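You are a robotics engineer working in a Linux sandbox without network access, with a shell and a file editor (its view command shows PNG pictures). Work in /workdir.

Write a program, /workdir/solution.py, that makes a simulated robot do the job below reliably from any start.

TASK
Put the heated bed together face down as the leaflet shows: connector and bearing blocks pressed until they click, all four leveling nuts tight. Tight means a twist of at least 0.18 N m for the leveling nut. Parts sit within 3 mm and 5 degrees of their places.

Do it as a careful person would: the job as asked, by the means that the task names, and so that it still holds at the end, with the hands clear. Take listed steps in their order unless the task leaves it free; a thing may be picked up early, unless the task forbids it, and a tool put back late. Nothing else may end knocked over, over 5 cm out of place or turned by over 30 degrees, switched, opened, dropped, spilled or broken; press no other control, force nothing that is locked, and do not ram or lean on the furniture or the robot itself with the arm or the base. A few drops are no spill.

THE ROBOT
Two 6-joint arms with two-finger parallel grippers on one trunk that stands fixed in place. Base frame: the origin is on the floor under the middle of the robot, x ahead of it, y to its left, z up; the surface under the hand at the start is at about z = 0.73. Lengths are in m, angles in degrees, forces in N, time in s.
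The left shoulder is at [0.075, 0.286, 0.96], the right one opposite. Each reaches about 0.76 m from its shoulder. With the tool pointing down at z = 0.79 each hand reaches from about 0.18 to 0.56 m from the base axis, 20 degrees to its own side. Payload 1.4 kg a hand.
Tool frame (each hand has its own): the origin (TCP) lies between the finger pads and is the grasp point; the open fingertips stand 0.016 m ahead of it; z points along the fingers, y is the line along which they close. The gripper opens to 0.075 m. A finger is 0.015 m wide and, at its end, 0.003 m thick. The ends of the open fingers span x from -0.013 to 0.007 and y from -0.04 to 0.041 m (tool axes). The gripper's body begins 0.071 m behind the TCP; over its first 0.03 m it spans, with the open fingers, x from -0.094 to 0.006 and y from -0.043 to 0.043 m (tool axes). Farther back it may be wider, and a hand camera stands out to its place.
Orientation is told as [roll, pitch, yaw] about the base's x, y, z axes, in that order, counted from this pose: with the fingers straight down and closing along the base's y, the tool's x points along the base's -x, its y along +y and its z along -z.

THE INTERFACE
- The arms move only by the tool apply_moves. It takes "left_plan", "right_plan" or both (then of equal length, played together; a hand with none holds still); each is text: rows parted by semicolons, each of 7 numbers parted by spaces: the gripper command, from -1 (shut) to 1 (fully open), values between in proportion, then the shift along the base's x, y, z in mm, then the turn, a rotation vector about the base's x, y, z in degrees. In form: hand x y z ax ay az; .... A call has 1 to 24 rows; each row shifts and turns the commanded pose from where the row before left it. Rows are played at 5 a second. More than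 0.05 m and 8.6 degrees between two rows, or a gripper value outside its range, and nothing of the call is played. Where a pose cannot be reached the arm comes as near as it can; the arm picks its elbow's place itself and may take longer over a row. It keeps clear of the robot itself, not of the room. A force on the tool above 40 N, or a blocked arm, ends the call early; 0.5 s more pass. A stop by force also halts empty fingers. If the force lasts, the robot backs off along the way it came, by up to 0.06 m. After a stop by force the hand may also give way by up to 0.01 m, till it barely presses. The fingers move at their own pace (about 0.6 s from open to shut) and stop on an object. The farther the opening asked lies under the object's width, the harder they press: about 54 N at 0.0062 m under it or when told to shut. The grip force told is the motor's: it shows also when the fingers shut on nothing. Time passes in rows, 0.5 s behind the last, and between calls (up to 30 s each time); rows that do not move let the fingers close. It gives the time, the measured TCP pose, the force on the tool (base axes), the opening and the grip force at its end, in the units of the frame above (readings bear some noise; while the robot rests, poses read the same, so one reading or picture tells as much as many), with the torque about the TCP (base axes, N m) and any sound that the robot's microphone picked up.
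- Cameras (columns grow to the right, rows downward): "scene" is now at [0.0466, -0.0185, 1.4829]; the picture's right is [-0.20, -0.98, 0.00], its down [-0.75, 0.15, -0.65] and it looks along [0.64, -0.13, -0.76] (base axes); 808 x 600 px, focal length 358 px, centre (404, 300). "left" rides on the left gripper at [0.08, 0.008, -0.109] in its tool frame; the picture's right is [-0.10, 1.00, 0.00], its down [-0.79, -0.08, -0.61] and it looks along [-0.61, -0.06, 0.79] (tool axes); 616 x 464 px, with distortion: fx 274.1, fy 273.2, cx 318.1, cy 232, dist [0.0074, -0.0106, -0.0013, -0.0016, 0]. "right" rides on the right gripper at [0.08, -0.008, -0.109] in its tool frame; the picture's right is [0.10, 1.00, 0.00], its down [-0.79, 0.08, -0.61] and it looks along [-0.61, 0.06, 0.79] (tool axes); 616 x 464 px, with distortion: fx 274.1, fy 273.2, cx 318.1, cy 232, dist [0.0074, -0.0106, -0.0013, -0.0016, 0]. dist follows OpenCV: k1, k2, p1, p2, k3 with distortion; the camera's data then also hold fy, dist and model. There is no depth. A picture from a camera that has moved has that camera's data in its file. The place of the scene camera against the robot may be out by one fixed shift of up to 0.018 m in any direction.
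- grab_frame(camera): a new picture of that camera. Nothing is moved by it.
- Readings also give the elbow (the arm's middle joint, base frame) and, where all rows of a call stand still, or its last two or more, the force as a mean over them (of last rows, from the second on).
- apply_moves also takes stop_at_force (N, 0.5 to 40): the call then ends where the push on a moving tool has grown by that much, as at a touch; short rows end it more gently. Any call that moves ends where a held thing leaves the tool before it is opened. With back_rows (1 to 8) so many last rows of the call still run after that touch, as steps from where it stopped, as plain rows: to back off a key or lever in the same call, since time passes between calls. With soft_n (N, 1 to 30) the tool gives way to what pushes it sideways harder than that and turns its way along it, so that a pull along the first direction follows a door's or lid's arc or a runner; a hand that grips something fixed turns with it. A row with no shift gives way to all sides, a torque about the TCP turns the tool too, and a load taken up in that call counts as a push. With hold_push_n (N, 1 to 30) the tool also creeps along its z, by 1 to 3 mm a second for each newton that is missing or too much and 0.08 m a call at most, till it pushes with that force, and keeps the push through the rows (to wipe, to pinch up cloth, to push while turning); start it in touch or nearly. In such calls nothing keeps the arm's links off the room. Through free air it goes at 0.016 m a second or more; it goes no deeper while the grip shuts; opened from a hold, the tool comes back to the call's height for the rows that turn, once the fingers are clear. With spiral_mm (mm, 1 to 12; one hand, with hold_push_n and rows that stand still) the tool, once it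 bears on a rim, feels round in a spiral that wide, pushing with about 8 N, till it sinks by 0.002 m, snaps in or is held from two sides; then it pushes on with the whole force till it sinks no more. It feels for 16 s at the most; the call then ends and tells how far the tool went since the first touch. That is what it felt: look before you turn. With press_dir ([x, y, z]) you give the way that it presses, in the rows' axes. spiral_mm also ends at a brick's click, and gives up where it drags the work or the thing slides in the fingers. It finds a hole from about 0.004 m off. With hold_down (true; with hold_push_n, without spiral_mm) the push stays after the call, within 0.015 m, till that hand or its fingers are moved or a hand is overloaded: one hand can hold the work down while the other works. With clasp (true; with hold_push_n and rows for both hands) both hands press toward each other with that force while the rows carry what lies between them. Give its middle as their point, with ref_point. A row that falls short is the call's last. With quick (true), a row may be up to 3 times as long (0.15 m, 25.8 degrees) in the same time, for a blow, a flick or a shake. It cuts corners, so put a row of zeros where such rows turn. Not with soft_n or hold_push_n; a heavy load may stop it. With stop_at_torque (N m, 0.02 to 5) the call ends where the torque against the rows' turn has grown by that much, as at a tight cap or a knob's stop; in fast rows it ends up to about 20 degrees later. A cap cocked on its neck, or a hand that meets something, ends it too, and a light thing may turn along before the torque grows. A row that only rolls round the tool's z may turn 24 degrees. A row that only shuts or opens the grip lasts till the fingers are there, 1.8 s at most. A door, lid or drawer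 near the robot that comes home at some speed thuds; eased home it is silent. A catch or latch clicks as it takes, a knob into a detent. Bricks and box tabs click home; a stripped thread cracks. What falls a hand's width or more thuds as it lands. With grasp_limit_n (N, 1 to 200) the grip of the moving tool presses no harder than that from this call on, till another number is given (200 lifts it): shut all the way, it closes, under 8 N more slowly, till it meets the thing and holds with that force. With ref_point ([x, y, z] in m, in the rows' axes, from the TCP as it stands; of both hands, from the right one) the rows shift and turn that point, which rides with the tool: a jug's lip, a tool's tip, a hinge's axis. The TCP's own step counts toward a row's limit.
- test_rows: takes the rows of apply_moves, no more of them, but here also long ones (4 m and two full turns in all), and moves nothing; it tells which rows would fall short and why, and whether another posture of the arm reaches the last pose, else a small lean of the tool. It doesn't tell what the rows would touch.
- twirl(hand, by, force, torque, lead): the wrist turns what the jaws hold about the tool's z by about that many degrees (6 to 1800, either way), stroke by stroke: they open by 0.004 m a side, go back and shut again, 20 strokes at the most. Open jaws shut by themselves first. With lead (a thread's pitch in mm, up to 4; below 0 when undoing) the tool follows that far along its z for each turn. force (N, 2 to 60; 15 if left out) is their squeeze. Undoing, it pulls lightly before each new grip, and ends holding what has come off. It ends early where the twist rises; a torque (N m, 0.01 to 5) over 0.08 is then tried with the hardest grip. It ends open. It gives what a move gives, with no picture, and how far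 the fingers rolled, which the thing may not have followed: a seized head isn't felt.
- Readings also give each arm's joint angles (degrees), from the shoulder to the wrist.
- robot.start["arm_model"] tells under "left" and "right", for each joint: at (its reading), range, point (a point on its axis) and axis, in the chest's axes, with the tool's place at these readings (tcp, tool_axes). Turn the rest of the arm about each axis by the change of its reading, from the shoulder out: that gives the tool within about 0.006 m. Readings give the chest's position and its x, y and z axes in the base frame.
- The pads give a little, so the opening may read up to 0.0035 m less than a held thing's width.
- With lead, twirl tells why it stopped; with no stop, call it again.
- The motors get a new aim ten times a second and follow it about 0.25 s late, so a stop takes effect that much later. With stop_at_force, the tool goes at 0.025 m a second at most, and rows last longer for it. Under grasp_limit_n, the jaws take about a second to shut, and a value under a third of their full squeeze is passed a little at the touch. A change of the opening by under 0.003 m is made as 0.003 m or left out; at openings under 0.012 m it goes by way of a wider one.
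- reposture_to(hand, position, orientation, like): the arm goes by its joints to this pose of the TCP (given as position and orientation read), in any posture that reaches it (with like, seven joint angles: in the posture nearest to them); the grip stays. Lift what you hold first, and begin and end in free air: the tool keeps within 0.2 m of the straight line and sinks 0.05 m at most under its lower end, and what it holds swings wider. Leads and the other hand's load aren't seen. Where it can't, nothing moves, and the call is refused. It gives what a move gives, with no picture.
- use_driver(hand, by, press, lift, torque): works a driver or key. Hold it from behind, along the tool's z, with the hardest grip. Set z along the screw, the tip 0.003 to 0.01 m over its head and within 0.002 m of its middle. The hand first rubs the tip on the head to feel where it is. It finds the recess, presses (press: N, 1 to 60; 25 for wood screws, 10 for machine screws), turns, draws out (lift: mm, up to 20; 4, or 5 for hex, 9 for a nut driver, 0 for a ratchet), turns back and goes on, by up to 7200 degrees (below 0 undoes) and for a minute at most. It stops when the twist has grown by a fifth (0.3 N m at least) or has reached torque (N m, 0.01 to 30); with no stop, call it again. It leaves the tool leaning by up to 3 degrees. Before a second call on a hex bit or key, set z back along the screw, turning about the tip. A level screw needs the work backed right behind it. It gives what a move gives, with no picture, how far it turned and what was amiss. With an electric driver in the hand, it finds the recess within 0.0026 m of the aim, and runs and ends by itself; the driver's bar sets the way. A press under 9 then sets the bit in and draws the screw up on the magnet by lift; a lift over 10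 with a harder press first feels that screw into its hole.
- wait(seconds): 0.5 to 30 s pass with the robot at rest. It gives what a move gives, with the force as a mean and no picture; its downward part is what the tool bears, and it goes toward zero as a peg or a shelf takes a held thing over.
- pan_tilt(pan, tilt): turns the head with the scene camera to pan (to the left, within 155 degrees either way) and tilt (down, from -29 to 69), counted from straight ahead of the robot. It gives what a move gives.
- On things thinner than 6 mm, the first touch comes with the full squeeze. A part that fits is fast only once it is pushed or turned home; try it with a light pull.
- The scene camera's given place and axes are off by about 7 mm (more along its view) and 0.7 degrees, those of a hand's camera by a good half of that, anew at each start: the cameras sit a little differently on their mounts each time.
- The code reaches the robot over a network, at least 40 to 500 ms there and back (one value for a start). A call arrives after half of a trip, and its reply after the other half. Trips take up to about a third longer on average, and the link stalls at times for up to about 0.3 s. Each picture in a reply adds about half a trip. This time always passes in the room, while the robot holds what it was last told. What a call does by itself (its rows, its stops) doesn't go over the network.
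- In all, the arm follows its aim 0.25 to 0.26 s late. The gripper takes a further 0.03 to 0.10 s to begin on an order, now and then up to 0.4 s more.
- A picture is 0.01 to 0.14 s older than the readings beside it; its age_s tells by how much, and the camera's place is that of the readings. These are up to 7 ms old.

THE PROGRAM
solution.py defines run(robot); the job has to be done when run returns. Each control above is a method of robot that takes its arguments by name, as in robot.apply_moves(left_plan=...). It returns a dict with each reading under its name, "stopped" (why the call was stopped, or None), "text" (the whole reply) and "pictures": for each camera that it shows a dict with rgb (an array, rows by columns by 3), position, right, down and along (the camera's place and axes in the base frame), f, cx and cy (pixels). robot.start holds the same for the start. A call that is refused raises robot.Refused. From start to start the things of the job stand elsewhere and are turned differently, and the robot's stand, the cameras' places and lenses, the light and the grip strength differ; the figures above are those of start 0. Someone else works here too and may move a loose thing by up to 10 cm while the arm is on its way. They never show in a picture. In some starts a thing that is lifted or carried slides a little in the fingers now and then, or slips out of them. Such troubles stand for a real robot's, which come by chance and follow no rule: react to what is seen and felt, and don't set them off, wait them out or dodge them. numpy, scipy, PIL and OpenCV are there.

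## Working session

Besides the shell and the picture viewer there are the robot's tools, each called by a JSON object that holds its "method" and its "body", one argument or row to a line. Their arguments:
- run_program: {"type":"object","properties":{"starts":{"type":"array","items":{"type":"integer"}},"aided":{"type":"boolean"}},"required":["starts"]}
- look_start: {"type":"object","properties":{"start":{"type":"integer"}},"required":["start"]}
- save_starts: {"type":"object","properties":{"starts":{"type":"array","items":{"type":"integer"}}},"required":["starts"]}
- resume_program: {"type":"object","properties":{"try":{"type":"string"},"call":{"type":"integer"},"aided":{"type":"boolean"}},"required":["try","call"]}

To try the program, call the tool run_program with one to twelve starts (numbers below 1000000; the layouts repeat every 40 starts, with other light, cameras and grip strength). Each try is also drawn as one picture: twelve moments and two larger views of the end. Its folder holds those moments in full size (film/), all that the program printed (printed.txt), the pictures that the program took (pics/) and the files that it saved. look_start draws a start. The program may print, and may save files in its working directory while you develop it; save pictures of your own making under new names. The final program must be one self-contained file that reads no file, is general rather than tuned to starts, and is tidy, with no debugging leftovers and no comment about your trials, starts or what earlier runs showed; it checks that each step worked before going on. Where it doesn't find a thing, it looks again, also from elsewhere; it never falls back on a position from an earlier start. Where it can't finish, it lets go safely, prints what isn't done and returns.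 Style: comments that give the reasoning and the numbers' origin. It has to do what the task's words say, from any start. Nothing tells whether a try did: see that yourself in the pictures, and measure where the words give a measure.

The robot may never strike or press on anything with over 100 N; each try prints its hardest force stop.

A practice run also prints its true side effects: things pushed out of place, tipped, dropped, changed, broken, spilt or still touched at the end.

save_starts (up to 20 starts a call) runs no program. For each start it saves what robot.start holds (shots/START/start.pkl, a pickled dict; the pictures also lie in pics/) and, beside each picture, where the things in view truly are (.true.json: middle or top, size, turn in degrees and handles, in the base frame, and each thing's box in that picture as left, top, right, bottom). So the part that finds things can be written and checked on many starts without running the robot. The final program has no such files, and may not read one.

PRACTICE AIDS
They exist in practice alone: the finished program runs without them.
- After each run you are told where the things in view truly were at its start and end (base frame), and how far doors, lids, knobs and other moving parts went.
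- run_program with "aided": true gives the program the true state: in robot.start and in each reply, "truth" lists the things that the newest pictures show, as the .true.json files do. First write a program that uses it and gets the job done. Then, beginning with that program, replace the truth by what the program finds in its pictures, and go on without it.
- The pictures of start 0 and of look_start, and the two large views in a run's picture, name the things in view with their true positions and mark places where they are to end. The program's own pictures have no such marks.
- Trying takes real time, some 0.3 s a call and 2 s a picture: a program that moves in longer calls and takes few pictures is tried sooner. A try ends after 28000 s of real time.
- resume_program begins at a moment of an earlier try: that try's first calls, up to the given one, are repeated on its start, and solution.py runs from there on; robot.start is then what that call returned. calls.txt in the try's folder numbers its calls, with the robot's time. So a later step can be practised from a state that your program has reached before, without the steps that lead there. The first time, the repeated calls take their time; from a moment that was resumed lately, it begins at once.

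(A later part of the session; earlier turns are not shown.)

View /workdir/tmp/m.jpg

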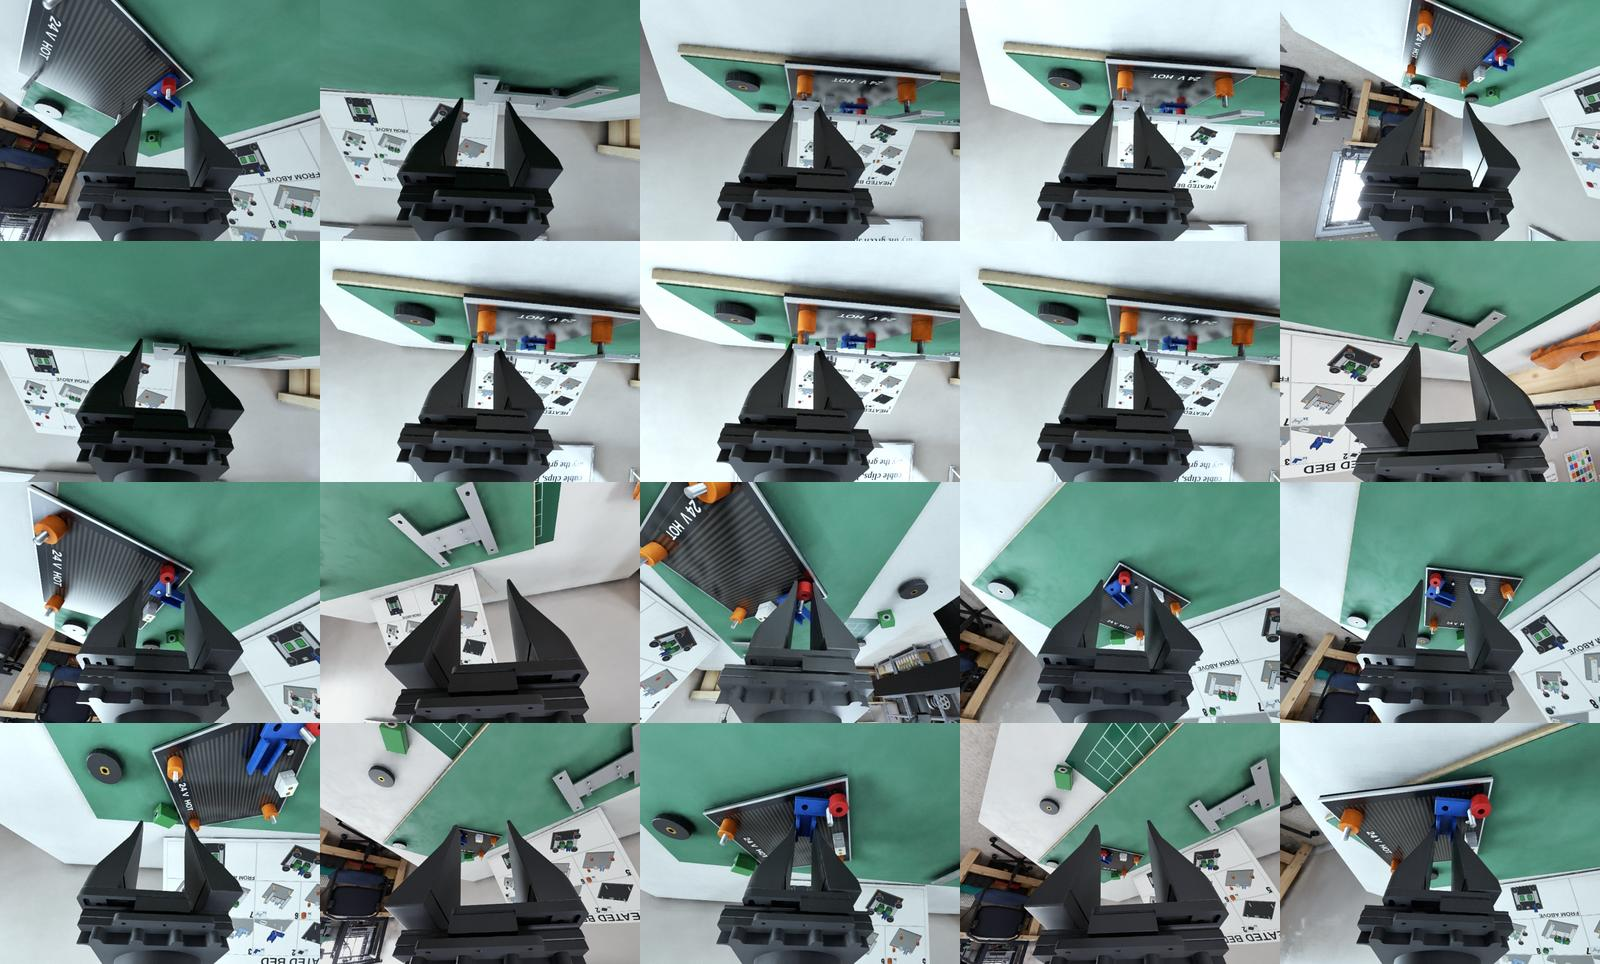

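```bash
cd /workdir; cmp solution.py runs/049_start201/solution.py && echo "identical to the tested file"; grep -nE "open\(|pickle|truth|#D|\bP\(|imwrite|imread|start [0-9]+|run 0[0-9]+" solution.py | head; grep -nE "^(import|from) " solution.py; grep -n "print(" solution.py; grep -n "0\.18\|TIGHT" solution.py | head
```

```text
identical to the tested file
15:from the first step that is not done. Lengths are in m and angles in radians, unless said otherwise.
18:import collections
19:import contextlib
20:import functools
21:import itertools
22:import math
23:import re
25:import cv2
26:import numpy as np
27:from scipy.spatial import ConvexHull
2990:        print(f"Stopped, because {trouble}.")
2998:    print(f"Not done: {undone}." if left else "The heated bed is together.")
537:                            rad([0.18, 0.07, 0.02, 0.02, 0.08, 0.03]),  # half its play
1088:    seen &= local[..., 1] < 0.185
2467:TIGHT = 0.30  # N m over the wrist's own friction; the task asks 0.18, and the reading is good to about 0.05
2590:            lacking = friction + TIGHT - arm.reading("wrist_torque")[2]
```

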